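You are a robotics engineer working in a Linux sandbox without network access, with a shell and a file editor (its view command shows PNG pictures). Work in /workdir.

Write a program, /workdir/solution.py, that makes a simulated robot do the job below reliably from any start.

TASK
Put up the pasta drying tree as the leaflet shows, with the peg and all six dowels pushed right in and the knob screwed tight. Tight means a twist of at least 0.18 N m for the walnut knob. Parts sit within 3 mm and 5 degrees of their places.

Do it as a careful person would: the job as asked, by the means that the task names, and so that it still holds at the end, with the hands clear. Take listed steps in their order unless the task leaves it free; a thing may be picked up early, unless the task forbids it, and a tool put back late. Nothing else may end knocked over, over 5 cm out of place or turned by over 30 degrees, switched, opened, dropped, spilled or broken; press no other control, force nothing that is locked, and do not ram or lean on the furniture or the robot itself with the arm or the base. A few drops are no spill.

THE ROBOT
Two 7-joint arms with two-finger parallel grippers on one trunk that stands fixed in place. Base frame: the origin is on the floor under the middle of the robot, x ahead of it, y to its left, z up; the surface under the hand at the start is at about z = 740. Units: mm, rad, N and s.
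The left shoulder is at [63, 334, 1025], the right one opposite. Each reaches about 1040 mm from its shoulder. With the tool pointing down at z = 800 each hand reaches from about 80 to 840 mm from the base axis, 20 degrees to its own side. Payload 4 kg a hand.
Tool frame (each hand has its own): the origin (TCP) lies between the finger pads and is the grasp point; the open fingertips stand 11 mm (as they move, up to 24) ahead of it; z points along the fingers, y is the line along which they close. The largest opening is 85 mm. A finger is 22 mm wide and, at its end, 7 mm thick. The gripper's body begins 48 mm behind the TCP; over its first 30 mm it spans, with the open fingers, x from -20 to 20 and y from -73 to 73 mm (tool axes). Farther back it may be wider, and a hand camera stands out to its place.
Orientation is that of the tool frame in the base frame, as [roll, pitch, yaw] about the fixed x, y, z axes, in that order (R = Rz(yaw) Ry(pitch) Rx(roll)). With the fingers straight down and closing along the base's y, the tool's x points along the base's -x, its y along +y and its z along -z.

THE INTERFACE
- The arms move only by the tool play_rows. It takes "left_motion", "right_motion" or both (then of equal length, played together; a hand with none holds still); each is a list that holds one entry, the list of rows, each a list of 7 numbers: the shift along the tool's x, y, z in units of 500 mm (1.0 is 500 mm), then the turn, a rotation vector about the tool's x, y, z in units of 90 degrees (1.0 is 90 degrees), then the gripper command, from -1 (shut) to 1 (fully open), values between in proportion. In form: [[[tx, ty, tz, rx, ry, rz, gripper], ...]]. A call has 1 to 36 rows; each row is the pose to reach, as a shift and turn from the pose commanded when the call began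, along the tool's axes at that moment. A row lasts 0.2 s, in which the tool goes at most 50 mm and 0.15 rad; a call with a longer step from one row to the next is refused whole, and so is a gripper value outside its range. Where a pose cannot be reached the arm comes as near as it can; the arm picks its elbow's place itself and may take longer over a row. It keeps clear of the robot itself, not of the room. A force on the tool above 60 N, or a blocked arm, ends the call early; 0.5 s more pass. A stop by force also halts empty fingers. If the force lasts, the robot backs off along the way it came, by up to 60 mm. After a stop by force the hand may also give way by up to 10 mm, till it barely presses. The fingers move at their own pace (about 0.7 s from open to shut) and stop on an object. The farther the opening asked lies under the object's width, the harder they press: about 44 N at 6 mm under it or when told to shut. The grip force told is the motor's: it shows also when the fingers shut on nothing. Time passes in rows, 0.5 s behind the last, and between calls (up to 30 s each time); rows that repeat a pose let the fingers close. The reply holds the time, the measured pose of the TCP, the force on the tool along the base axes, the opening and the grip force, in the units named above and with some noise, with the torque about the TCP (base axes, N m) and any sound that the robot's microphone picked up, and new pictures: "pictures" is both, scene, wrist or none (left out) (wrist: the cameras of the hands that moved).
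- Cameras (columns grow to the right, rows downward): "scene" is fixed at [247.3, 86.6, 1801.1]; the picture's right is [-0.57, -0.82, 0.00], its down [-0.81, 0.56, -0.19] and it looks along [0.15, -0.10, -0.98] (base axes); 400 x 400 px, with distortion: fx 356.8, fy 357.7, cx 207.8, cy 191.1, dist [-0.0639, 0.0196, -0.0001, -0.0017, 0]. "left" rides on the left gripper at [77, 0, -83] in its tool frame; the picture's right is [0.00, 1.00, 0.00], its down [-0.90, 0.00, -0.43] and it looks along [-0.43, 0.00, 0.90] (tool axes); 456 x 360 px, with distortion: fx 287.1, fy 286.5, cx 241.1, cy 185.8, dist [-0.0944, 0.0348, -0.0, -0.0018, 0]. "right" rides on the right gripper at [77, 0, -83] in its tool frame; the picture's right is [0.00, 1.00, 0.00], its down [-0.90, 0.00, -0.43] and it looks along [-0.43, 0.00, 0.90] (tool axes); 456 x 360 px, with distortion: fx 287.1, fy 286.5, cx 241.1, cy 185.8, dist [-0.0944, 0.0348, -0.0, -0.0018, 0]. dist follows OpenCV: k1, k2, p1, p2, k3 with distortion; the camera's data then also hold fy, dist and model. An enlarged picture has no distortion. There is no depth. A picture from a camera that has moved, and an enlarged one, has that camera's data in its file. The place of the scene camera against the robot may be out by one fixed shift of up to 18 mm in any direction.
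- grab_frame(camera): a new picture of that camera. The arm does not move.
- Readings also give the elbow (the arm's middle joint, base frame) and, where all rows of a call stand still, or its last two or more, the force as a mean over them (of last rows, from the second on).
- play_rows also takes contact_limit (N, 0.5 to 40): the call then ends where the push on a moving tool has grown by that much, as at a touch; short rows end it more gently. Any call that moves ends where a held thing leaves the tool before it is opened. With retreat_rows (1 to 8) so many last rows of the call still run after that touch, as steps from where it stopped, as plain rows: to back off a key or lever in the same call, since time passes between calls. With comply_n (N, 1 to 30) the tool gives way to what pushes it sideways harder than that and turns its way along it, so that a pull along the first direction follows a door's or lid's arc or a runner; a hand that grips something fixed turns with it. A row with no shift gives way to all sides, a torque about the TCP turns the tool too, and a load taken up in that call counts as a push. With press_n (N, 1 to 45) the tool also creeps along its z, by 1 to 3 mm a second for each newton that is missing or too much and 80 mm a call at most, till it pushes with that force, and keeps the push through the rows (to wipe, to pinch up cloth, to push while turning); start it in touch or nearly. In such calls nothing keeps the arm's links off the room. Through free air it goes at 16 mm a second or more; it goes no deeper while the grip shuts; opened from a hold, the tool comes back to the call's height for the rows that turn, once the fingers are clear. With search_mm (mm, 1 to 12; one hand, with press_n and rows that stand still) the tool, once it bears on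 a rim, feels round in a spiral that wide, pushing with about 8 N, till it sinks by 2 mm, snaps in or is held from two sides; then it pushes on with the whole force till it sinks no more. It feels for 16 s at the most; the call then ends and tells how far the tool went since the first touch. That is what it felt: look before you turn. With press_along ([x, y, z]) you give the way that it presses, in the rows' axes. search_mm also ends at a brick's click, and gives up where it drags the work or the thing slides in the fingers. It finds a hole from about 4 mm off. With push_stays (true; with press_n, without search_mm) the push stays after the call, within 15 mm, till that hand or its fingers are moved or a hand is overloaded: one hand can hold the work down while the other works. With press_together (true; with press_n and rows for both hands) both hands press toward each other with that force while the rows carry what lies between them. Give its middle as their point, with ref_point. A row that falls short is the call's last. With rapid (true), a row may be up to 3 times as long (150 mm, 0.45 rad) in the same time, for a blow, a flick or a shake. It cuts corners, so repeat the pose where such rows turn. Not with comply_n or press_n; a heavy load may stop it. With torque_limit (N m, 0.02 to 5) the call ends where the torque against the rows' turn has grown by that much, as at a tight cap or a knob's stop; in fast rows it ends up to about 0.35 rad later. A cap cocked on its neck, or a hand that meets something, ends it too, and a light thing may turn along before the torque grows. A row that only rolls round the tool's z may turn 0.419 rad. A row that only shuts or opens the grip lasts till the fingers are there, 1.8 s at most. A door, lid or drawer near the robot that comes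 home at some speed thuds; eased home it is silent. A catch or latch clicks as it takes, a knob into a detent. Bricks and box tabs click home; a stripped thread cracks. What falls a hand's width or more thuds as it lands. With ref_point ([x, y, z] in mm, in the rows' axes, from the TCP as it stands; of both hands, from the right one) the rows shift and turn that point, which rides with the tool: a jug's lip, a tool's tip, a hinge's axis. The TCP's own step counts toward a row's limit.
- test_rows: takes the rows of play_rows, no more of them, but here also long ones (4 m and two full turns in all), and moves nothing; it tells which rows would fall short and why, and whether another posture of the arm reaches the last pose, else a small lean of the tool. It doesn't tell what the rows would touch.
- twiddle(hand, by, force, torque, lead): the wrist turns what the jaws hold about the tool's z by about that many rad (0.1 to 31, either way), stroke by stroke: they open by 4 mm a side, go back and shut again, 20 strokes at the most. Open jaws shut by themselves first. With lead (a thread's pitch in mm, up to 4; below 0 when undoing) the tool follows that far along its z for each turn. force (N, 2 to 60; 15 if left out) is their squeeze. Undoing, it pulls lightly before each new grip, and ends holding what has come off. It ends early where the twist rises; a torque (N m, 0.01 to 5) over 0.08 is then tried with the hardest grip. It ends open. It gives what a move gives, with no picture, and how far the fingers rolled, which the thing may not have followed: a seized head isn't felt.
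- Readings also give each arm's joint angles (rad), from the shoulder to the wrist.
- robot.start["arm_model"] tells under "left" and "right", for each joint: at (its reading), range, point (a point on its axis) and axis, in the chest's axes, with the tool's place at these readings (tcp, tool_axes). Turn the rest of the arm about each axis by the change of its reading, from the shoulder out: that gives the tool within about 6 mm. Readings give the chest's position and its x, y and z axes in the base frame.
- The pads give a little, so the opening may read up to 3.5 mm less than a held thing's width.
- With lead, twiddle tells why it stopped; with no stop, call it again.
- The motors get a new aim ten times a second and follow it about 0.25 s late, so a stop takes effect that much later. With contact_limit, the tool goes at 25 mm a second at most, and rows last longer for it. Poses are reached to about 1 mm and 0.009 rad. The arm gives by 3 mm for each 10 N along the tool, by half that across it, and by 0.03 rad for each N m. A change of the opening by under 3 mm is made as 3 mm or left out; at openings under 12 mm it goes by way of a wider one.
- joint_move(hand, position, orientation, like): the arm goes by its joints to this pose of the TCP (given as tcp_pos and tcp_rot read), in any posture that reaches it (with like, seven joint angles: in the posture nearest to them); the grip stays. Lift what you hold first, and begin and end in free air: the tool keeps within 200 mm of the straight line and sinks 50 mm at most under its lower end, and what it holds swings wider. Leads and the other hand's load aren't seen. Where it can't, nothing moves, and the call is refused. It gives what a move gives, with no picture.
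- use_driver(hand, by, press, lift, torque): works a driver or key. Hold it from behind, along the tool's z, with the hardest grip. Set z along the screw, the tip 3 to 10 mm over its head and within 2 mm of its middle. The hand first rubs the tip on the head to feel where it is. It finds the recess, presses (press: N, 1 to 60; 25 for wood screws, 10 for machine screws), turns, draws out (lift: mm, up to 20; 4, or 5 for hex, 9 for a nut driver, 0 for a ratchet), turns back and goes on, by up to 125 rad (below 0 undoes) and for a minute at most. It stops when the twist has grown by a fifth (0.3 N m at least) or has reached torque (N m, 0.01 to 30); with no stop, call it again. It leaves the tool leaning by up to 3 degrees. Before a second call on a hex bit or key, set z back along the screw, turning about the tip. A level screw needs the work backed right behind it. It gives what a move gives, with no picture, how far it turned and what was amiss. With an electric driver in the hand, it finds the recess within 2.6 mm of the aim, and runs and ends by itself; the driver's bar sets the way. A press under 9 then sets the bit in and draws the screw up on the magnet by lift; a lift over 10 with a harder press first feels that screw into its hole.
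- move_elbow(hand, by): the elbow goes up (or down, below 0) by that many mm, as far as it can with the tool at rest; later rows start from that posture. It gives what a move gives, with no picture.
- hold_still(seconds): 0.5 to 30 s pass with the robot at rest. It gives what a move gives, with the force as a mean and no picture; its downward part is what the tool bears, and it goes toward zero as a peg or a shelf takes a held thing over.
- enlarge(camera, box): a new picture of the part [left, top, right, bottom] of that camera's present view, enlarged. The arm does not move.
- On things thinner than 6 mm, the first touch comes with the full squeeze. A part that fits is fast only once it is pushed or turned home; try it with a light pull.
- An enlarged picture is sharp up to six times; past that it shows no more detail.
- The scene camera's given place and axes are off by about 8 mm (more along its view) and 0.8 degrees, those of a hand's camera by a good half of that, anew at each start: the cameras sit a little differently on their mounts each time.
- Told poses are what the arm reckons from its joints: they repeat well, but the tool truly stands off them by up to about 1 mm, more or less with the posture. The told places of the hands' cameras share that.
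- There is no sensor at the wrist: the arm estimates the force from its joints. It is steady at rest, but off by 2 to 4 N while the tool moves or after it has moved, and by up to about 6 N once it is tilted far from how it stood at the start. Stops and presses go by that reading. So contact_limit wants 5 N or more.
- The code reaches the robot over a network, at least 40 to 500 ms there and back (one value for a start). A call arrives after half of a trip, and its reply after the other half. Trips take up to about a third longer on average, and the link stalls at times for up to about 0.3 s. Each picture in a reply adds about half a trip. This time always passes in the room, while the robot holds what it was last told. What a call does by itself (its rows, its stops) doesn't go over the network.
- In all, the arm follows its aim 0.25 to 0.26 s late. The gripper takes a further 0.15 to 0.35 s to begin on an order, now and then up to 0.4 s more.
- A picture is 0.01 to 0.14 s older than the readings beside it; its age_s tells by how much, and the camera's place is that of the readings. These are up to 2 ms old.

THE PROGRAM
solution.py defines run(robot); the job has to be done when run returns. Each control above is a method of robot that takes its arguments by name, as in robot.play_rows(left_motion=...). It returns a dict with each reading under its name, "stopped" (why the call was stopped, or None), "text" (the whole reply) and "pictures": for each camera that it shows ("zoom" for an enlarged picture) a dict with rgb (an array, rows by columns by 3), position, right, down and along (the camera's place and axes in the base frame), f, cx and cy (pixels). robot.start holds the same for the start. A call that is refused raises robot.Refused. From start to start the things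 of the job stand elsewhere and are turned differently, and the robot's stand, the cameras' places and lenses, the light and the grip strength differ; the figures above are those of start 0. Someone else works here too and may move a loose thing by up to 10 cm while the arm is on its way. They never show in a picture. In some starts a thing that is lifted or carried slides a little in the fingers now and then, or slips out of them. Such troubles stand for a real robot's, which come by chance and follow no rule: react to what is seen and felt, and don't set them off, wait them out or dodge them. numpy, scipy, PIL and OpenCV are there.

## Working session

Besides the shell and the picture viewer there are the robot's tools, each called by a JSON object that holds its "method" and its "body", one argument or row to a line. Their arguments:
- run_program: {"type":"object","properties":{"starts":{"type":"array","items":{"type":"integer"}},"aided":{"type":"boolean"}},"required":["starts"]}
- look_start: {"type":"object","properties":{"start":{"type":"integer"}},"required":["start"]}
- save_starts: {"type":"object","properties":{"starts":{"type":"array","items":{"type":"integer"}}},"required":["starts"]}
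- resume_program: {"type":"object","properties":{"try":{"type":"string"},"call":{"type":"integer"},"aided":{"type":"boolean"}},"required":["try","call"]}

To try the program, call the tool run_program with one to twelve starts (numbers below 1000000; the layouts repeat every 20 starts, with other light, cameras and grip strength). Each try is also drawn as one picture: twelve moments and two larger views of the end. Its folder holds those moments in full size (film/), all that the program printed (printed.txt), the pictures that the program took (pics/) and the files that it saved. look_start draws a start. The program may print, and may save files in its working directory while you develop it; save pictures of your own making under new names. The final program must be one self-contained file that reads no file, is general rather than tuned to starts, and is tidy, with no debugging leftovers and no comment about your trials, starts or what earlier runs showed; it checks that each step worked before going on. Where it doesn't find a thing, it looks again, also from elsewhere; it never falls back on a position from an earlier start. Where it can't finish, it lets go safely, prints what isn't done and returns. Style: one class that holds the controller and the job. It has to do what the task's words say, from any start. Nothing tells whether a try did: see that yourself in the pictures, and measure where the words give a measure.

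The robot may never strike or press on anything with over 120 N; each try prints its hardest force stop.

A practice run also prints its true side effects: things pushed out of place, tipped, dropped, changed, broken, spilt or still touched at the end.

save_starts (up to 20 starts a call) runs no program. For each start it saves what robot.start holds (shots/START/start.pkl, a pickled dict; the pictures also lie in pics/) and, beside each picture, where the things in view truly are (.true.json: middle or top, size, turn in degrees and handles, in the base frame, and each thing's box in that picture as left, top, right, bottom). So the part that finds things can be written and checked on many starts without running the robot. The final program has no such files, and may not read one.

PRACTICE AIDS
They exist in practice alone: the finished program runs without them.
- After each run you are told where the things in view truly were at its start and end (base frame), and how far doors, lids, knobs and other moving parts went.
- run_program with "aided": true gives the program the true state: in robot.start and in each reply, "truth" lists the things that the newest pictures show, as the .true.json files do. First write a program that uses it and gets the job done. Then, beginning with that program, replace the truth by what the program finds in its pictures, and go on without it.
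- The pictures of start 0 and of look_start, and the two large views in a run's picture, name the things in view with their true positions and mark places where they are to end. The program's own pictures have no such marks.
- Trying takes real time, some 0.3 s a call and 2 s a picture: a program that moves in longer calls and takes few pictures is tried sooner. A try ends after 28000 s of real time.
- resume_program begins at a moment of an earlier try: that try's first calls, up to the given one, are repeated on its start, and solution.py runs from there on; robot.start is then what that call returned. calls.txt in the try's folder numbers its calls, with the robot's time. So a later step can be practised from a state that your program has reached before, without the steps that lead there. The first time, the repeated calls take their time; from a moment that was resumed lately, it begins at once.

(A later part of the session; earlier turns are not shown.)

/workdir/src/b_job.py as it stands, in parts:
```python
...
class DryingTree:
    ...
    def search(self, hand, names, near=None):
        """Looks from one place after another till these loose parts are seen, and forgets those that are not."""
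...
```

View /workdir/runs/019_start7/film.png

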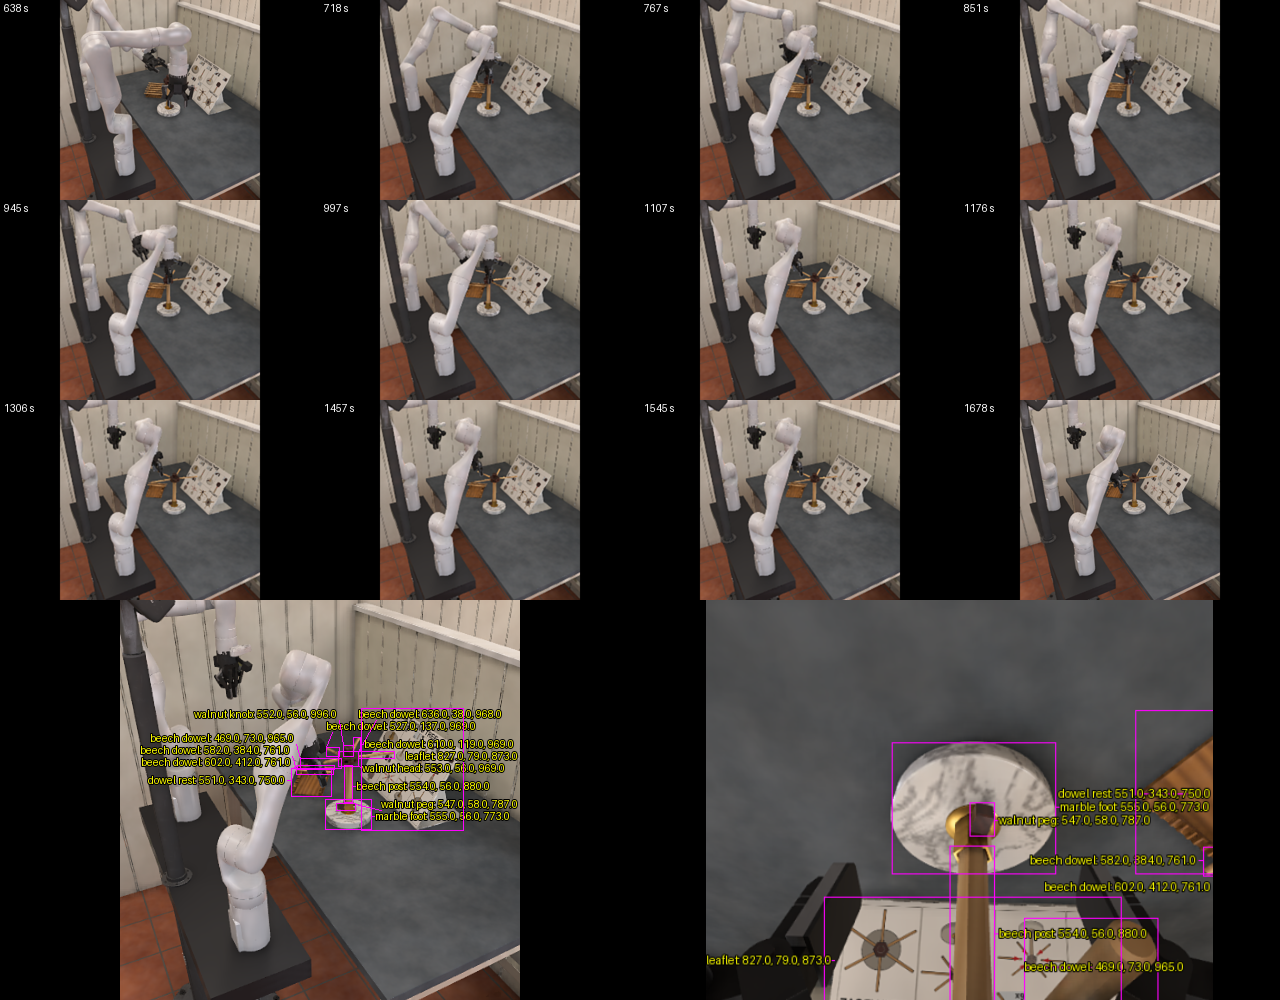

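```bash
cd /workdir; grep -h "leant" runs/019*/log.txt | cut -c180-500; python3 - <<'E'
import re,numpy as np
np.set_printoptions(precision=1,suppress=True,linewidth=200)
L=open('runs/019_start7/log.txt').read().split('\n')
a=np.radians(-75); M=np.array([[np.cos(a),np.sin(a),0],[-np.sin(a),np.cos(a),0],[0,0,1]])
lp=rp=None
for l in L:
    m=re.search(r'#(\d+) ([lr]) play (\[.*?\]) F(\[.*?\]) T(\[.*?\])',l)
    if m:
        p,f,t=[np.array(eval(m[k])) for k in (3,4,5)]
        if m[2]=='l': lp,lf,lt=p,f,t
        else: rp=p
    if '> squeeze_in' in l: l0,r0,f0,t0=lp,rp,lf,lt; print(l.strip()[:30])
    m=re.search(r'squeeze (\d+) span (\S+) R \[(.*?)\] FR \[(.*?)\]',l)
    if m:
        rp=np.array(m[3].split(),float)
        print(m[1].rjust(3),'L',M@(lp-l0),'R',M@(rp-r0),'FL',M@(lf-f0),'TL',(M@(lt-t0)*10),'FR',M@np.array(m[4].split(),float))
E
ls -l --time-style=full-iso runs/019_start7/*.pkl | awk '{print $7,$9}'; tail -3 runs/019_start7/calls.txt
```

```text
t on something, up to 14 N stopped in row 4 (right hand): the held thing left the tool; the commanded pose is now the measured one
> squeeze_in(.., 8.31812913768
 12 L [ 0.4  1.5 -0.5] R [1.5 1.7 0. ] FL [-12.3  -0.7   1.9] TL [ 1.1 -2.4  0.9] FR [9.5 0.3 1.5]
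 15 L [ 0.4  2.2 -0.5] R [1.5 2.3 0. ] FL [-15.2  -1.1   2.1] TL [ 1.5 -2.8  0.5] FR [11.8  0.6  2.2]
 18 L [ 0.7  2.4 -0.5] R [ 1.8  2.9 -0.1] FL [-18.7  -0.8   1.1] TL [ 1.2 -2.   1.1] FR [15.1 -0.8  2.1]
 21 L [ 3.1  2.4 -1. ] R [1.1 2.8 0. ] FL [-20.5  -1.2   1.4] TL [ 0.9  0.1 -0.7] FR [17.7 -0.7  2.1]
 21 L [ 3.1  2.6 -1.1] R [0.4 3.2 0. ] FL [-20.4  -0.9   1.2] TL [ 1.1  0.  -0.4] FR [18.9 -1.4  3. ]
 23 L [ 5.8  2.9 -1.4] R [-1.1  3.2  0. ] FL [-20.4  -1.2   0.8] TL [ 1.2 -0.3 -0.4] FR [21.9 -2.   3.5]
 23 L [ 7.   2.7 -1.7] R [-1.6  3.3  0. ] FL [-20.3  -1.3   0.2] TL [ 1.1 -0.9 -1.5] FR [22.5 -1.6  3.7]
 23 L [ 8.2  2.6 -1.5] R [-2.2  3.  -0.1] FL [-19.9  -0.9  -0.9] TL [ 0.2  0.3 -1.9] FR [22.3 -1.2  3.8]
  1 L [ 6.4 -0.4 -1. ] R [-3.7 -0.   0.2] FL [ 3.6 -0.4 -3.3] TL [ 3.1  1.5 -1.4] FR [2.9 0.9 1.3]
> squeeze_in(.., 17.8045813521
 21 L [ 1.6 -0.  -2.1] R [ 2.   3.1 -0.2] FL [-16.6  -0.4   0.3] TL [0.4 2.3 0.1] FR [19.4 -2.   2.5]
 24 L [ 1.6  0.8 -2.8] R [ 1.9  3.4 -0.2] FL [-19.8  -0.6   0.8] TL [ 0.2  2.4 -0.5] FR [23.  -2.   2.1]
  1 L [ 0.2  0.1 -0.4] R [ 2.3  0.9 -0.3] FL [ 4.6  0.8 -1. ] TL [ 1.3  0.6 -0.1] FR [1.4 2.4 0.2]
> squeeze_in(.., 7.97112367564
 12 L [ 1.6  0.9 -0.1] R [ 0.9  1.4 -0.2] FL [-12.    0.    1.8] TL [ 0.3 -0.4 -0.6] FR [10.3  0.1  2.3]
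 12 L [ 1.6  0.9 -0.2] R [ 0.9  1.4 -0.2] FL [-11.8  -0.    1.7] TL [ 0.6 -0.1 -0.5] FR [10.2  0.1  2.4]
 15 L [ 5.8  0.7 -0.2] R [-0.9  1.5  0. ] FL [-12.9  -0.4   0.5] TL [0.5 0.8 0. ] FR [13.5  0.1  3. ]
 15 L [7.2 0.8 0.1] R [-2.1  2.   0. ] FL [-13.3   0.7  -0.5] TL [-0.9  0.2 -0.2] FR [15.1 -0.6  3.9]
 15 L [7.2 0.8 0.1] R [-2.2  2.1  0. ] FL [-13.3   0.7  -0.4] TL [-0.9  0.2 -0.3] FR [15.1 -0.6  3.9]
 18 L [ 9.6  1.1 -0.4] R [-2.6  2.2  0. ] FL [-16.   -0.2   0.7] TL [-1.8 -0.5 -0.4] FR [18.5 -1.   4.2]
 21 L [ 9.7  1.4 -0.3] R [-2.7  2.5  0. ] FL [-18.7  -0.3   1.1] TL [-1.9 -0.9 -0.5] FR [20.7 -1.5  4.6]
  1 L [ 7.9 -0.8 -0.2] R [-4.  -0.3  0. ] FL [ 1.4 -0.4 -2.1] TL [ 0.7  1.2 -0.1] FR [3.7 1.5 2.4]
> squeeze_in(.., 7.37067047097
 12 L [0.4 1.4 0.1] R [ 1.7  1.4 -0.2] FL [-11.8  -1.5   2.5] TL [ 1.   0.5 -0.8] FR [10.6  1.   2.4]
 15 L [0.7 1.8 0.3] R [1.9 2.3 0.1] FL [-15.8  -2.    3.2] TL [ 2.   0.8 -1.4] FR [12.   0.7  3.1]
 18 L [ 2.7  2.1 -0.1] R [0.5 2.6 0.2] FL [-17.5  -1.7   2.7] TL [ 1.2  0.7 -1.4] FR [16.8 -0.6  2.4]
 18 L [ 3.1  2.1 -0.1] R [0.6 2.9 0.2] FL [-17.6  -1.2   3. ] TL [ 1.1  1.  -0.7] FR [16.7 -1.5  2.5]
 21 L [ 7.2  2.  -0.4] R [-1.3  2.9  0.1] FL [-16.4  -1.3   0.9] TL [ 0.2  3.5 -0.3] FR [19.1 -1.1  2.4]
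 21 L [ 9.6  2.2 -0.3] R [-2.2  2.9 -0.1] FL [-17.6  -2.3   1.7] TL [ 1.2  2.8 -0.9] FR [21.8 -0.7  2.8]
 23 L [ 9.4  2.3 -0.4] R [-2.4  3.  -0.1] FL [-19.9  -2.1   1.7] TL [ 1.1  2.5 -1. ] FR [24.3 -1.3  3. ]
  1 L [ 7.9 -0.5 -0.4] R [-3.9 -0.4  0. ] FL [ 3.5 -1.1 -0.1] TL [ 2.   3.4 -1.3] FR [2.7 0.7 1. ]
> squeeze_in(.., 7.45814567727
 12 L [0.3 0.8 0.2] R [2.3 1.8 0.1] FL [-12.3  -0.4   1.3] TL [-0.5 -0.8 -0.7] FR [9.9 1.3 1.5]
 15 L [0.3 1.4 0.2] R [2.1 2.4 0.1] FL [-15.5  -0.5   1.2] TL [-1.5 -0.8 -0.8] FR [12.8  0.6  1.9]
 18 L [ 1.   2.  -0.2] R [2.4 2.9 0.1] FL [-19.3  -1.3   1.3] TL [-0.8 -0.5 -0.6] FR [15.7  0.2  2.4]
 21 L [ 1.1  2.  -0.9] R [2.4 3.1 0.1] FL [-22.3  -1.7   1. ] TL [-0.3  0.6 -0.6] FR [18.3  0.4  2.6]
 23 L [ 2.9  2.1 -1. ] R [ 1.6  3.1 -0.1] FL [-21.7  -1.3   0. ] TL [-1.   2.5 -0.2] FR [19.8 -0.2  3. ]
 23 L [ 3.4  2.2 -1.1] R [ 1.5  3.3 -0.1] FL [-22.9  -1.5   0.5] TL [-1.   2.1 -0.3] FR [20.5 -0.3  3.2]
  1 L [ 1.9 -0.3 -0.5] R [0.4 0.4 0.2] FL [ 1.3  0.1 -2.3] TL [-0.1  3.3 -0.8] FR [0.8 1.4 1.9]
> squeeze_in(.., 8.86531553116
 21 L [ 0.7  0.5 -1.7] R [2.2 2.8 0. ] FL [-17.7   0.3  -0.3] TL [0.1 4.6 0.7] FR [19.4 -1.3  1.7]
 24 L [ 3.1  0.9 -2. ] R [1.2 3.5 0.1] FL [-20.4   0.4  -0.4] TL [-1.   2.9  0.6] FR [21.8 -1.9  3.2]
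 24 L [ 3.   1.  -2.2] R [0.9 3.5 0.1] FL [-20.7   0.5  -0.5] TL [-0.8  3.   0.4] FR [22.5 -1.7  3.3]
 27 L [ 3.9  1.4 -2.2] R [ 0.3  3.3 -0.1] FL [-23.4   0.6  -0.6] TL [-0.2  3.3  0.2] FR [25.3 -1.7  3.6]
 27 L [ 4.3  1.7 -1.9] R [ 0.3  3.3 -0.1] FL [-23.1   0.4  -1. ] TL [-0.3  3.8 -0.3] FR [25.1 -1.7  3.5]
 30 L [ 4.6  2.5 -2.2] R [-0.1  4.  -0.1] FL [-27.4   1.2   0. ] TL [-1.6  4.   0.8] FR [28.3 -3.1  4.2]
 33 L [ 5.1  2.1 -2.1] R [-0.   4.1  0.1] FL [-30.4   1.3   0.1] TL [-1.8  5.2  1.3] FR [31.5 -3.1  4.3]
 36 L [ 5.3  2.1 -2.1] R [-0.8  4.3 -0.1] FL [-31.9   1.7  -0.1] TL [-2.   5.1  1.3] FR [34.6 -4.6  4.1]
 39 L [ 5.8 -1.5 -2.3] R [-2.2  4.6  0. ] FL [-30.5   0.5  -0.3] TL [-1.   5.6  1. ] FR [37.6 -4.9  3.9]
 39 L [ 9.8 -5.  -2.5] R [-3.1  6.9  0.5] FL [-29.6  -2.7   0.1] TL [-3.   4.3  0.7] FR [37.  -1.2  3.5]
02:44:19.283081243 runs/019_start7/state_199_fit_dowel.pkl
02:52:27.910714463 runs/019_start7/state_258_fit_dowel.pkl
02:57:15.583728410 runs/019_start7/state_301_fit_dowel.pkl
03:02:29.125993810 runs/019_start7/state_341_fit_dowel.pkl
03:29:01.680141198 runs/019_start7/state_578_end.pkl
576 1676.6 s joint_move
577 1677.7 s hold_still
578 1677.8 s enlarge
```

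```bash
cd /workdir && ls && wc -l src/*.py && cat src/a_geom.py
```

```text
build.py
d1.py
d2.py
d3.py
d4.py
d5.py
dims.py
e1.py
e2.py
e3.py
e4.py
he7.pkl
ik2.py
kin.py
layouts.txt
lg.sh
mont.py
pics
probe2.py
probe_base.py
runs
shots
solution.py
src
st.py
start0
t1.py
t2.py
t3.py
t4.py
t5.py
view
vis.py
  494 src/a_geom.py
  817 src/b_job.py
   99 src/debug.py
 1410 total
"""Puts up the pasta drying tree: post, peg, head, knob and six dowels, in the leaflet's order.

Poses are 4 x 4 matrices in the base frame; lengths are in mm. Parts are found by colour and then
measured by fitting the edges of their models to enlarged pictures of the hand cameras.
"""
from itertools import islice
from types import SimpleNamespace as Record

import cv2
import numpy as np
from scipy.optimize import least_squares
from scipy.spatial import cKDTree
from scipy.spatial.distance import cdist
from scipy.spatial.transform import Rotation

# ---------------------------------------------------------------- poses

EYE = np.eye(4)
UP = np.array([0.0, 0.0, 1.0])
norm = np.linalg.norm
inv = np.linalg.inv


def rotation(vector):
    return cv2.Rodrigues(np.asarray(vector, float))[0]


def rotvec(matrix):
    return Rotation.from_matrix(matrix[:3, :3]).as_rotvec()


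def frame(origin=(0, 0, 0), axes=EYE):
    pose = np.eye(4)
    pose[:3, :3], pose[:3, 3] = axes[:3, :3], origin
    return pose


def shift(x=0.0, y=0.0, z=0.0):
    return frame((x, y, z))


def turn(axis, degrees):
    return frame(axes=rotation(np.eye(3)["xyz".index(axis)] * np.radians(degrees)))


def twist(six):
    return frame(six[:3], rotation(six[3:6]))


def moved(pose, points):
    return np.asarray(points, float) @ pose[:3, :3].T + pose[:3, 3]


def facing(heading, tilt=0.0):
    """Tool axes: fingers down, leaning towards the heading by tilt, with the camera behind them."""
    return turn("z", heading) @ turn("y", 180 - tilt)


def bearing(vector):
    return np.degrees(np.arctan2(vector[1], vector[0]))


def wrapped(degrees, period=360):
    return (degrees + period / 2) % period - period / 2


def gap(a, b):
    """Distance (mm) and angle (degrees) between two poses."""
    return norm(a[:3, 3] - b[:3, 3]), np.degrees(norm(rotvec(inv(a) @ b)))


def between(a, b, share):
    return frame(a[:3, 3] + share * (b[:3, 3] - a[:3, 3]), a[:3, :3] @ rotation(share * rotvec(inv(a) @ b)))


# ---------------------------------------------------------------- shapes


def solid(sides, profile, at=EYE, hole=False, rings=None):
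    """A prism (or, with no sides, a turned body) along z. The profile lists (z, radius to the surface);
    rings are the profile's corners that show as sharp edges."""
    z, r = np.array(profile, float).T
    return Record(sides=sides, z=z, r=r, at=at, back=inv(at), hole=hole,
                  rings=range(len(z)) if rings is None else rings)


def block(low, high, at=EYE):
    low, high = np.array(low, float), np.array(high, float)
    return solid(4, [(-1, 1), (1, 1)], at @ frame((low + high) / 2, np.diag((high - low) / 2)))


def placed(shape, pose):
    return [solid(s.sides, np.c_[s.z, s.r], pose @ s.at, s.hole, s.rings) for s in shape]


ACROSS = turn("y", 90)
FOOT = [solid(0, [(0, 80), (23.9, 80), (25.8, 78.1)], rings=[1]),
        solid(0, [(25.8, 27), (27.2, 27)], rings=[]),
        solid(6, [(25.8, 15.5), (66, 15.5)], rings=[1]),
        solid(6, [(26, 11.25), (64, 11.25), (66, 13.25), (67, 13.25)], hole=True, rings=[1, 2]),
        solid(4, [(-17, 4.8), (-15.5, 4.8), (-14, 3.4), (14, 3.4), (15.5, 4.8), (17, 4.8)],
              shift(z=47) @ ACROSS, hole=True, rings=[1, 4])]
POST = [solid(6, [(0, 9.5), (1.5, 11), (189.4, 11), (190, 10.4)]),
        solid(6, [(190, 7), (214, 7), (215.5, 5.5)]),
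        solid(0, [(215.5, 2.8), (228, 2.8)], rings=[]),
        solid(4, [(-12, 4.5), (-11, 4.5), (-10.2, 3.7), (10.2, 3.7), (11, 4.5), (12, 4.5)],
              shift(z=21) @ ACROSS, hole=True, rings=[1, 2, 3, 4])]
PEG = [solid(4, [(-22, 6.8), (-20.8, 8), (-0.5, 8), (0, 7.5)], rings=[0, 1, 2]),
       solid(4, [(0, 3.25), (38.7, 3.25), (40, 1.95)], rings=[1, 2])]
HEAD = [solid(6, [(0, 27.8), (1.2, 29), (24.8, 29), (26, 27.8)]),
        solid(6, [(-1, 8.75), (0, 8.75), (1.5, 7.25), (24.5, 7.25), (26, 8.75), (27, 8.75)],
              hole=True, rings=[1, 2, 3, 4])]
HEAD += [solid(0, [(11, 5.1), (27.8, 5.1), (29, 6.35), (30, 6.35)], shift(z=13) @ turn("z", 60 * k) @ ACROSS,
               hole=True, rings=[1, 2]) for k in range(6)]
KNOB = [solid(0, [(0, 11.6), (4, 11.6), (8.9, 14.95), (23, 14.95), (26.5, 13.6), (29, 10.2)], rings=[])]
DOWEL = [solid(0, [(-75, 4), (-74, 5), (74, 5), (75, 4)], rings=[])]
REST = [block((-56, -105, 0), (56, 105, 4))] + [block((x, -105, 4), (x + 12, 105, 21)) for x in (-56, 44)]


def within(body, points, skin):
    local = moved(body.back, points)
    if body.sides:
        angle = np.arange(body.sides // 2) * 2 * np.pi / body.sides
        radius = np.abs(local[..., :2] @ np.array([np.cos(angle), np.sin(angle)])).max(-1)
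    else:
        radius = np.hypot(local[..., 0], local[..., 1])
    z = local[..., 2]
    return (z > body.z[0] + skin) & (z < body.z[-1] - skin) & (radius < np.interp(z, body.z, body.r) - skin)


def inside(shape, points):
    found = np.any([within(s, points, 0.06) for s in shape if not s.hole], 0)
    for body in shape:
        if body.hole and found.any():
            found[found] = ~within(body, points[found], -0.02)
    return found


def corners(body, count=96):
    """The body's rings of corners, as an array (rings, corners, 3)."""
    n = body.sides or count
    angle = (np.arange(n) + 0.5) * 2 * np.pi / n
    ring = np.c_[np.cos(angle), np.sin(angle), 0 * angle] / np.cos(np.pi / n) ** (1 if body.sides else 0.5)
    return moved(body.at, ring * body.r[:, None, None] + UP * body.z[:, None, None])


def extent(shape):
    return np.vstack([corners(s, 16).reshape(-1, 3) for s in shape if not s.hole])


def spaced(starts, ends, step):
    """Evenly spaced points on a set of segments, with their directions."""
    length = norm(ends - starts, axis=1)
    total = np.cumsum(length)
    along = np.arange(step / 2, total[-1], step)
    k = np.searchsorted(total, along)
    direction = (ends - starts)[k] / length[k, None]
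    return ends[k] - direction * (total[k] - along)[:, None], direction


def outline(shape, camera, step):
    """Points and directions on all edges of a placed shape that the camera could see."""
    starts, ends = [], []
    for body in shape:
        rings = corners(body)
        loops = [rings[k] for k in body.rings]
        if body.sides and not body.hole:
            starts.append(rings[:-1].reshape(-1, 3))
            ends.append(rings[1:].reshape(-1, 3))
        elif not body.hole:
            points = rings.reshape(-1, 3)
            local = moved(inv(camera), points)
            flat = 1000 * local[:, :2] / np.maximum(local[:, 2:], 5)
            loops.append(points[cv2.convexHull(flat.astype(np.float32), returnPoints=False)[:, 0]])
        starts += loops
        ends += [np.roll(loop, 1, 0) for loop in loops]
    return spaced(np.vstack(starts), np.vstack(ends), step)


def surface(shape, step=7.0):
    """A cloud of points on the outside of a placed shape."""
    cloud = []
    for body in shape:
        if not body.hole:
            rings = corners(body, 48)
            rings = np.concatenate([0 * rings[:1] + rings[0].mean(0), rings, 0 * rings[:1] + rings[-1].mean(0)])
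            for a, b in zip(rings[:-1], rings[1:]):
                for share in np.linspace(0, 1, int(norm(b - a, axis=1).max() / step) + 2):
                    loop = a + share * (b - a)
                    cloud.append(spaced(loop, np.roll(loop, 1, 0), step)[0])
    return np.vstack(cloud)


# ---------------------------------------------------------------- the robot's own shape

SIDE = {"left": 1, "right": -1}
JOINT_SIGNS = {"left": np.array([-1, 1, 1, 1, 1, 1, 1]), "right": np.array([1, 1, -1, 1, -1, 1, -1])}
JOINT_RANGE = np.array([3.054, 2.199, 3.054, 2.53, 3.054, 2.042, 3.054])
UPPER_ARM, FOREARM, HAND = 420.8, 314.3, 309.5


def shoulder(hand):
    return np.array([60.0, 335.0 * SIDE[hand], 1025.0])


def forward(hand, joints):
    """The tool's pose, the elbow and the wrist at these joint angles."""
    angle, axes, points = joints * JOINT_SIGNS[hand], np.eye(3), [shoulder(hand)]
    for k, length in enumerate((UPPER_ARM, FOREARM, HAND)):
        axes = axes @ rotation((0, 0, angle[2 * k])) @ rotation((0, angle[2 * k + 1], 0))
        points.append(points[-1] + length * axes[:, 2])
    return frame(points[3], axes @ rotation((0, 0, angle[6] + np.pi))), points[1], points[2]


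def inverse(hand, pose, swivel):
    """The joint angles that give a tool pose with the elbow swung outwards by swivel degrees, with the wrist
    bent either way, and the elbow's place."""
    span = pose[:3, 3] - HAND * pose[:3, 2] - shoulder(hand)
    reach = norm(span)
    if not 250 < reach < UPPER_ARM + FOREARM - 4:
        return []
    line = span / reach
    along = (UPPER_ARM ** 2 - FOREARM ** 2 + reach ** 2) / (2 * reach)
    rise = rotation(-line * SIDE[hand] * np.radians(swivel)) @ (UP - line * line[2])
    elbow = along * line + np.sqrt(UPPER_ARM ** 2 - along ** 2) * rise / norm(rise)
    angles, axes = [], np.eye(3)
    for link in (elbow, span - elbow, pose[:3, 2]):
        x, y, z = axes.T @ link
        angles += [np.arctan2(y, x), np.arctan2(np.hypot(x, y), z)]
        axes = axes @ rotation((0, 0, angles[-2])) @ rotation((0, angles[-1], 0))
    joints = np.r_[angles, np.radians(bearing(-axes.T @ pose[:3, 0]))] * JOINT_SIGNS[hand]
    flipped = wrapped(joints * [1, 1, 1, 1, 1, -1, 1] + [0, 0, 0, 0, np.pi, 0, np.pi], 2 * np.pi)
    return [(option, shoulder(hand) + elbow) for option in (joints, flipped)]


def stages(hand, start, goal):
    """Splits a move of the joints into stages, in each of which the tool keeps near a straight line."""
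    track = np.array([forward(hand, joints)[0][:3, 3] for joints in np.linspace(start, goal, 15)])
    if norm(track - np.linspace(track[0], track[-1], 15), axis=1).max() < 170:
        return [goal]
    return stages(hand, start, (start + goal) / 2) + stages(hand, (start + goal) / 2, goal)


def fingertip(opening):
    """How far the fingertips stand ahead of the TCP."""
    return np.sqrt(57.15 ** 2 - (opening / 2 - 5.1) ** 2) - 32.0


def fingers(opening):
    """Blocks round the fingers and their links, in the tool frame."""
    y, tip = opening / 2, fingertip(opening)
    lean = np.degrees(np.arcsin((y - 5.1) / 57.15))
    one = [block((-11.8, y, tip - 39), (11.8, y + 8.5, tip + 0.8)),
           block((-14.5, y + 2, tip - 56), (14.5, y + 15, tip - 16)),
           block((-14.5, y + 8, tip - 62), (14.5, y + 34, tip - 40)),
           block((-20.5, -7, -60), (20.5, 7, 7), shift(0, y + 7.6, tip - 44) @ turn("x", -lean)),
           block((-14.5, y + 20, -75), (14.5, 56 + y / 2, tip - 45))]
    return one + placed(one, turn("z", 180))


def hand_balls(opening):
    """Balls (x, y, z, radius) round the hand, in the tool frame."""
    y, tip = opening / 2, fingertip(opening)
    half = [(x, y + 4, tip - z, 5.5) for x in (-6, 6) for z in (5.5, 14)]
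    half += [(x, y + 7.5, tip - z, 8) for x in (-6, 6) for z in (23, 34)]
    half += [(x, y + 8, tip - 46, 10) for x in (-11, 11)]
    half += [(0, y + 21, tip - 53, 15), (0, 42 + y / 4, -56, 19), (0, 20, -68, 22), (60, 25, -145, 27)]
    middle = [(0, 0, z, 42) for z in range(-115, -290, -32)]
    middle += [(-40, 0, -88, 21), (-40, 0, -108, 21), (85, 0, -95, 24), (55, 0, -112, 15)]
    return np.vstack([half, np.array(half) * [1, -1, 1, 1], middle])


def ball_chain(a, b, radius):
    count = int(norm(np.subtract(b, a)) / radius) + 2
    return np.c_[np.linspace(a, b, count), np.full(count, float(radius))]


def ball_gap(a, b):
    return (norm(a[:, None, :3] - b[:, :3], axis=2) - a[:, 3:] - b[:, 3]).min()


# ---------------------------------------------------------------- pictures

WIDTH, HEIGHT = 456, 360
RAY_STEPS = np.r_[0.0, 0.3 * 1.25 ** np.arange(20), np.arange(26, 190, 5)]


def pixels(view, points):
    local = moved(inv(view.camera), points)
    return local[..., :2] / np.maximum(local[..., 2:], 5) * view.f + view.centre


def on_level(view, uv, z):
    """Where the rays through these pixels meet the level z."""
    flat = (np.asarray(uv, float) - view.centre) / view.f
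    rays = np.concatenate([flat, np.ones_like(flat[..., :1])], -1) @ view.camera[:3, :3].T
    return view.camera[:3, 3] + rays * (z - view.camera[2, 3]) / np.minimum(rays[..., 2:], -0.05)


def silhouette(view, shape):
    mask = np.zeros((HEIGHT, WIDTH), np.uint8)
    for body in shape:
        if not body.hole:
            uv = np.clip(pixels(view, corners(body, 24).reshape(-1, 3)), -5000, 5000)
            cv2.fillConvexPoly(mask, cv2.convexHull(uv.round().astype(np.int32)), 1)
    return mask


def grown(mask, size):
    return cv2.dilate(mask.astype(np.uint8), cv2.getStructuringElement(cv2.MORPH_ELLIPSE, (size, size))) > 0


def tones(rgb):
    """Redness, yellowness and lightness of each pixel, on a log scale."""
    log = np.log(cv2.GaussianBlur(rgb.astype(np.float32), (0, 0), 1.0) + 6)
    return np.dstack([log[..., 0] - log[..., 1], log[..., 1] - log[..., 2], log[..., 1]])


def material(view, name, strictness=0):
    """The mask of a material in a picture, told by its colour against that of the table."""
    red, yellow, light = np.moveaxis(view.tones, 2, 0)
    if name == "walnut":
        mask = (red > 0.07 + 0.025 * strictness) & (yellow < 0.6 * red) & (light < 0.4)
    elif name == "marble":
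        mask = (light > 0.42 + 0.1 * strictness) & (red < 0.13) & (yellow < 0.17)
    elif name == "table":
        mask = (abs(red) < 0.07) & (abs(yellow) < 0.09) & (light < 0.42)
    else:
        mask = (red > 0.11) & (yellow > 0.17) & (yellow > 0.6 * red)
        if name == "beech":
            mask &= light - 3 * red > -0.6 + 0.17 * strictness
    return mask & ~view.blind


def blobs(view, mask, level):
    """The patches of a mask, with their holes filled, measured as if they lay at this level."""
    mask = cv2.morphologyEx(mask.astype(np.uint8), cv2.MORPH_OPEN, np.ones((2, 2), np.uint8), anchor=(0, 0))
    mask = cv2.morphologyEx(mask, cv2.MORPH_CLOSE, np.ones((3, 3), np.uint8))
    rim = grown(np.pad(view.blind[1:-1, 1:-1], 1, constant_values=True), 5)
    found = []
    for contour in cv2.findContours(mask, cv2.RETR_EXTERNAL, cv2.CHAIN_APPROX_NONE)[0]:
        if len(contour) >= 16:
            uv = contour[:, 0]
            edge = on_level(view, uv, level)[:, :2].astype(np.float32)
            m = cv2.moments(edge)
            if m["m00"] > 120:
                size = cv2.minAreaRect(edge)[1]
                patch = cv2.drawContours(np.zeros_like(mask), [contour], 0, 1, -1) > 0
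                found.append(Record(middle=np.array([m["m10"] / m["m00"], m["m01"] / m["m00"], level]),
                                    heading=np.degrees(np.arctan2(2 * m["mu11"], m["mu20"] - m["mu02"]) / 2),
                                    area=m["m00"], length=max(size), width=min(size), edge=edge, patch=patch,
                                    whole=not rim[uv[:, 1], uv[:, 0]].any()))
    return found


def edge_peaks(view, uv, normals, reach):
    """Offsets along the normals, and strengths (0 to 1), of the colour edges near these pixels."""
    offsets = np.arange(-reach - 2, reach + 2.01, 0.5)
    tangents = normals[:, ::-1] * [1, -1]
    grid = (uv[:, None, None] + normals[:, None, None] * offsets[:, None, None]
            + tangents[:, None, None] * np.array([-2, 0, 2])[:, None]).reshape(len(uv), -1, 2).astype(np.float32)
    colours = cv2.remap(view.smooth, grid[..., 0], grid[..., 1], cv2.INTER_CUBIC, borderMode=cv2.BORDER_REPLICATE)
    colours = colours.reshape(len(uv), len(offsets), 3, 3).mean(2)
    slope = norm(colours[:, 2:] - colours[:, :-2], axis=2)
    before, here, after = slope[:, :-2], slope[:, 1:-1], slope[:, 2:]
    strength = np.where((here > before) & (here >= after), here, 0)
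    place = offsets[2:-2] + 0.25 * (before - after) / np.minimum(before - 2 * here + after, -1e-6)
    best = np.argsort(-strength, 1)[:, :3 + int(reach / 5)]
    strength = np.take_along_axis(strength, best, 1)
    return np.take_along_axis(place, best, 1), strength ** 2 / (strength ** 2 + 16)


def seen_edges(view, shape, others):
    """The visible edge points of a placed shape, their pixels and their normals in the picture."""
    eye = view.camera[:3, 3]
    depth = norm(extent(shape) - eye, axis=1).mean()
    points, directions = outline(shape, view.camera, 4 * depth / view.f)
    uv = pixels(view, points)
    keep = ((uv > 5) & (uv < [WIDTH - 6, HEIGHT - 6])).all(1)
    for blocker in [shape, view.fingers, *others]:
        rays = (eye - points[keep]) / norm(eye - points[keep], axis=1)[:, None]
        keep[keep] = ~inside(blocker, points[keep, None] + rays[:, None] * RAY_STEPS[:, None]).any(1)
    tangents = pixels(view, points[keep] + 0.1 * directions[keep]) - uv[keep]
    return points[keep], uv[keep], tangents[:, ::-1] * [1, -1] / (norm(tangents, axis=1)[:, None] + 1e-9)


def fit(shape, views, start, spread, pivot, others=()):
    """Refines the pose of a shape from its edges. spread gives the doubt in the start pose, as shifts and
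    turns in the frame pivot. The score is the share of the model's visible edges that the pictures confirm."""
    spread, x = np.array(spread, float), np.zeros(6)
    draws = np.random.default_rng(0).normal(size=(400, 6)) * np.linspace(0, 1.3, 400)[:, None]

    def change(x):
        return pivot @ twist(x * spread) @ inv(pivot)

    def matches(delta, blur):
        error = offset - (delta @ slopes.T)[..., None]
        return strength * np.exp(-0.5 * (error / blur) ** 2)

    def settle(delta, blurs):
        for blur in blurs:
            weights = matches(delta, blur)
            rows, best = np.arange(len(weights)), weights.argmax(1)
            weighted = slopes.T * weights[rows, best] / (8 * blur ** 2)
            delta = np.linalg.solve(weighted @ slopes + np.eye(6), weighted @ offset[rows, best] - x)
        return delta

    for stage in range(3):
        slopes, samples = [], []
        for view in views:
            points, uv, normals = seen_edges(view, placed(shape, change(x) @ start), others)
            if len(points):
                nudged = [pixels(view, moved(change(x + 1e-3 * d) @ inv(change(x)), points)) for d in np.eye(6)]
                slopes.append(1e3 * ((np.array(nudged) - uv) * normals).sum(2).T)
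                samples.append((view, uv, normals))
        if sum(map(len, slopes)) < 20:
            return Record(pose=start, score=0.0, support=-1e3)
        slopes = np.vstack(slopes)
        reach = np.clip(2.5 * np.percentile(norm(slopes, axis=1), 80), 5, 60) if stage == 0 else 5
        offset, strength = (np.vstack(a) for a in zip(*[edge_peaks(*s, reach) for s in samples]))
        if stage == 0:
            order = np.argsort(-matches(draws, reach / 8).max(2).sum(1))[:6]
            tries = [settle(d, np.geomspace(max(reach / 6, 1.5), 1, 14)) for d in draws[order]]
            delta = max(tries, key=lambda d: matches(d, 1.0).max(1).sum() - 2 * d @ d)
        else:
            delta = settle(np.zeros(6), np.geomspace(2.0 / stage, 0.7, 10))
        x = x + delta
    agreement = matches(delta, 0.8).max(1)
    return Record(pose=change(x) @ start, score=agreement.mean(), support=(agreement - 0.4).sum())


def centroid(mask):
    m = cv2.moments(mask.astype(np.uint8))
    return np.array([m["m10"], m["m01"]]) / max(m["m00"], 1)


def guesses(view, blob, part, floor):
    """The ways that a part could lie on a floor to make this patch, with their overlaps, the best first."""
    found, middle = [], centroid(blob.patch)
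    for lie, headings in part.lies:
        level = floor + moved(lie, part.middle)[2]
        spot = on_level(view, middle, level)
        for heading in headings:
            pose = shift(*spot[:2], floor) @ turn("z", blob.heading + heading) @ lie
            drawn = (silhouette(view, placed(part.shape, pose)) > 0) & ~view.blind
            pose = frame(spot - on_level(view, centroid(drawn), level)) @ pose
            drawn = (silhouette(view, placed(part.shape, pose)) > 0) & ~view.blind
            found.append(Record(pose=pose, overlap=(drawn & blob.patch).sum() / (drawn | blob.patch).sum()))
    return sorted(found, key=lambda guess: -guess.overlap)


# ---------------------------------------------------------------- the parts

TABLE = 740.0
FLIP = turn("x", 180)
SIXTHS = [turn("z", 60 * k) for k in range(6)]
HALVES = SIXTHS[::3]


def grip(at, heading, tilt, width, beyond):
    """The tool's pose on a part, with the fingertips standing `beyond` past the origin of `at`."""
    return Record(pose=at @ facing(heading, tilt) @ shift(z=beyond - fingertip(width)), width=width)


def lying(height, middle):
    return shift(z=height) @ ACROSS @ shift(z=-middle)


def part(shape, colour, middle, length, width, lies, grips, lead=EYE, depth=0.0):
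    """length and width bound its patch in a picture; lies are its poses at rest, with the headings worth
    trying; lead is the frame of the end that goes in first, and depth how far it goes in."""
    cloud = surface(shape, 5.0)
    skin = cloud[np.unique((cloud // 14).astype(int), axis=0, return_index=True)[1]]
    return Record(shape=shape, colour=colour, middle=np.array([0, 0, middle]), length=length, width=width,
                  lies=lies, grips=grips, lead=lead, depth=depth, cloud=cKDTree(cloud), skin=skin)


SIDEWAYS = inv(ACROSS)
PARTS = {
    "foot": part(FOOT, "marble", 26, (145, 195), (135, 185), [(EYE, [0])],
                 [grip(s @ shift(z=44), 90, 0, 31, 0) for s in SIXTHS]),
    "post": part(POST, "beech", 114, (185, 260), (16, 45), [(lying(11, 114), [0, 180])],
                 [grip(s @ shift(z=95) @ SIDEWAYS, 0, -45, 25.4, 2.4) for s in SIXTHS], FLIP, 40),
    "peg": part(PEG, "walnut", 9, (40, 85), (12, 36), [(lying(8, 9), [0, 180])],
                [grip(SIDEWAYS @ shift(-11, 0, -1), 0, 30, 16, 0)], shift(z=40), 40),
    "head": part(HEAD, "walnut", 13, (58, 100), (50, 85), [(EYE, range(0, 60, 10))],
                 [grip(s @ shift(z=6), 90, 0, 58, 0) for s in SIXTHS], FLIP, 25.5),
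    "knob": part(KNOB, "walnut", 14, (25, 55), (22, 42), [(EYE, [0])],
                 [grip(s @ shift(z=6), 0, 0, 30, 0) for s in SIXTHS], FLIP, 12),
    "dowel": part(DOWEL, "beech", 0, (130, 175), (5, 19), [(lying(5, 0), [0])],
                  [grip(SIDEWAYS @ shift(x=x), 180, tilt, 10, 8.5) for x, tilt in ((-19, -40), (-21, -35))],
                  shift(z=75), 19),
    "rest": part(REST, "wood", 10, (190, 245), (105, 185), [(EYE, [90])], []),
}
```

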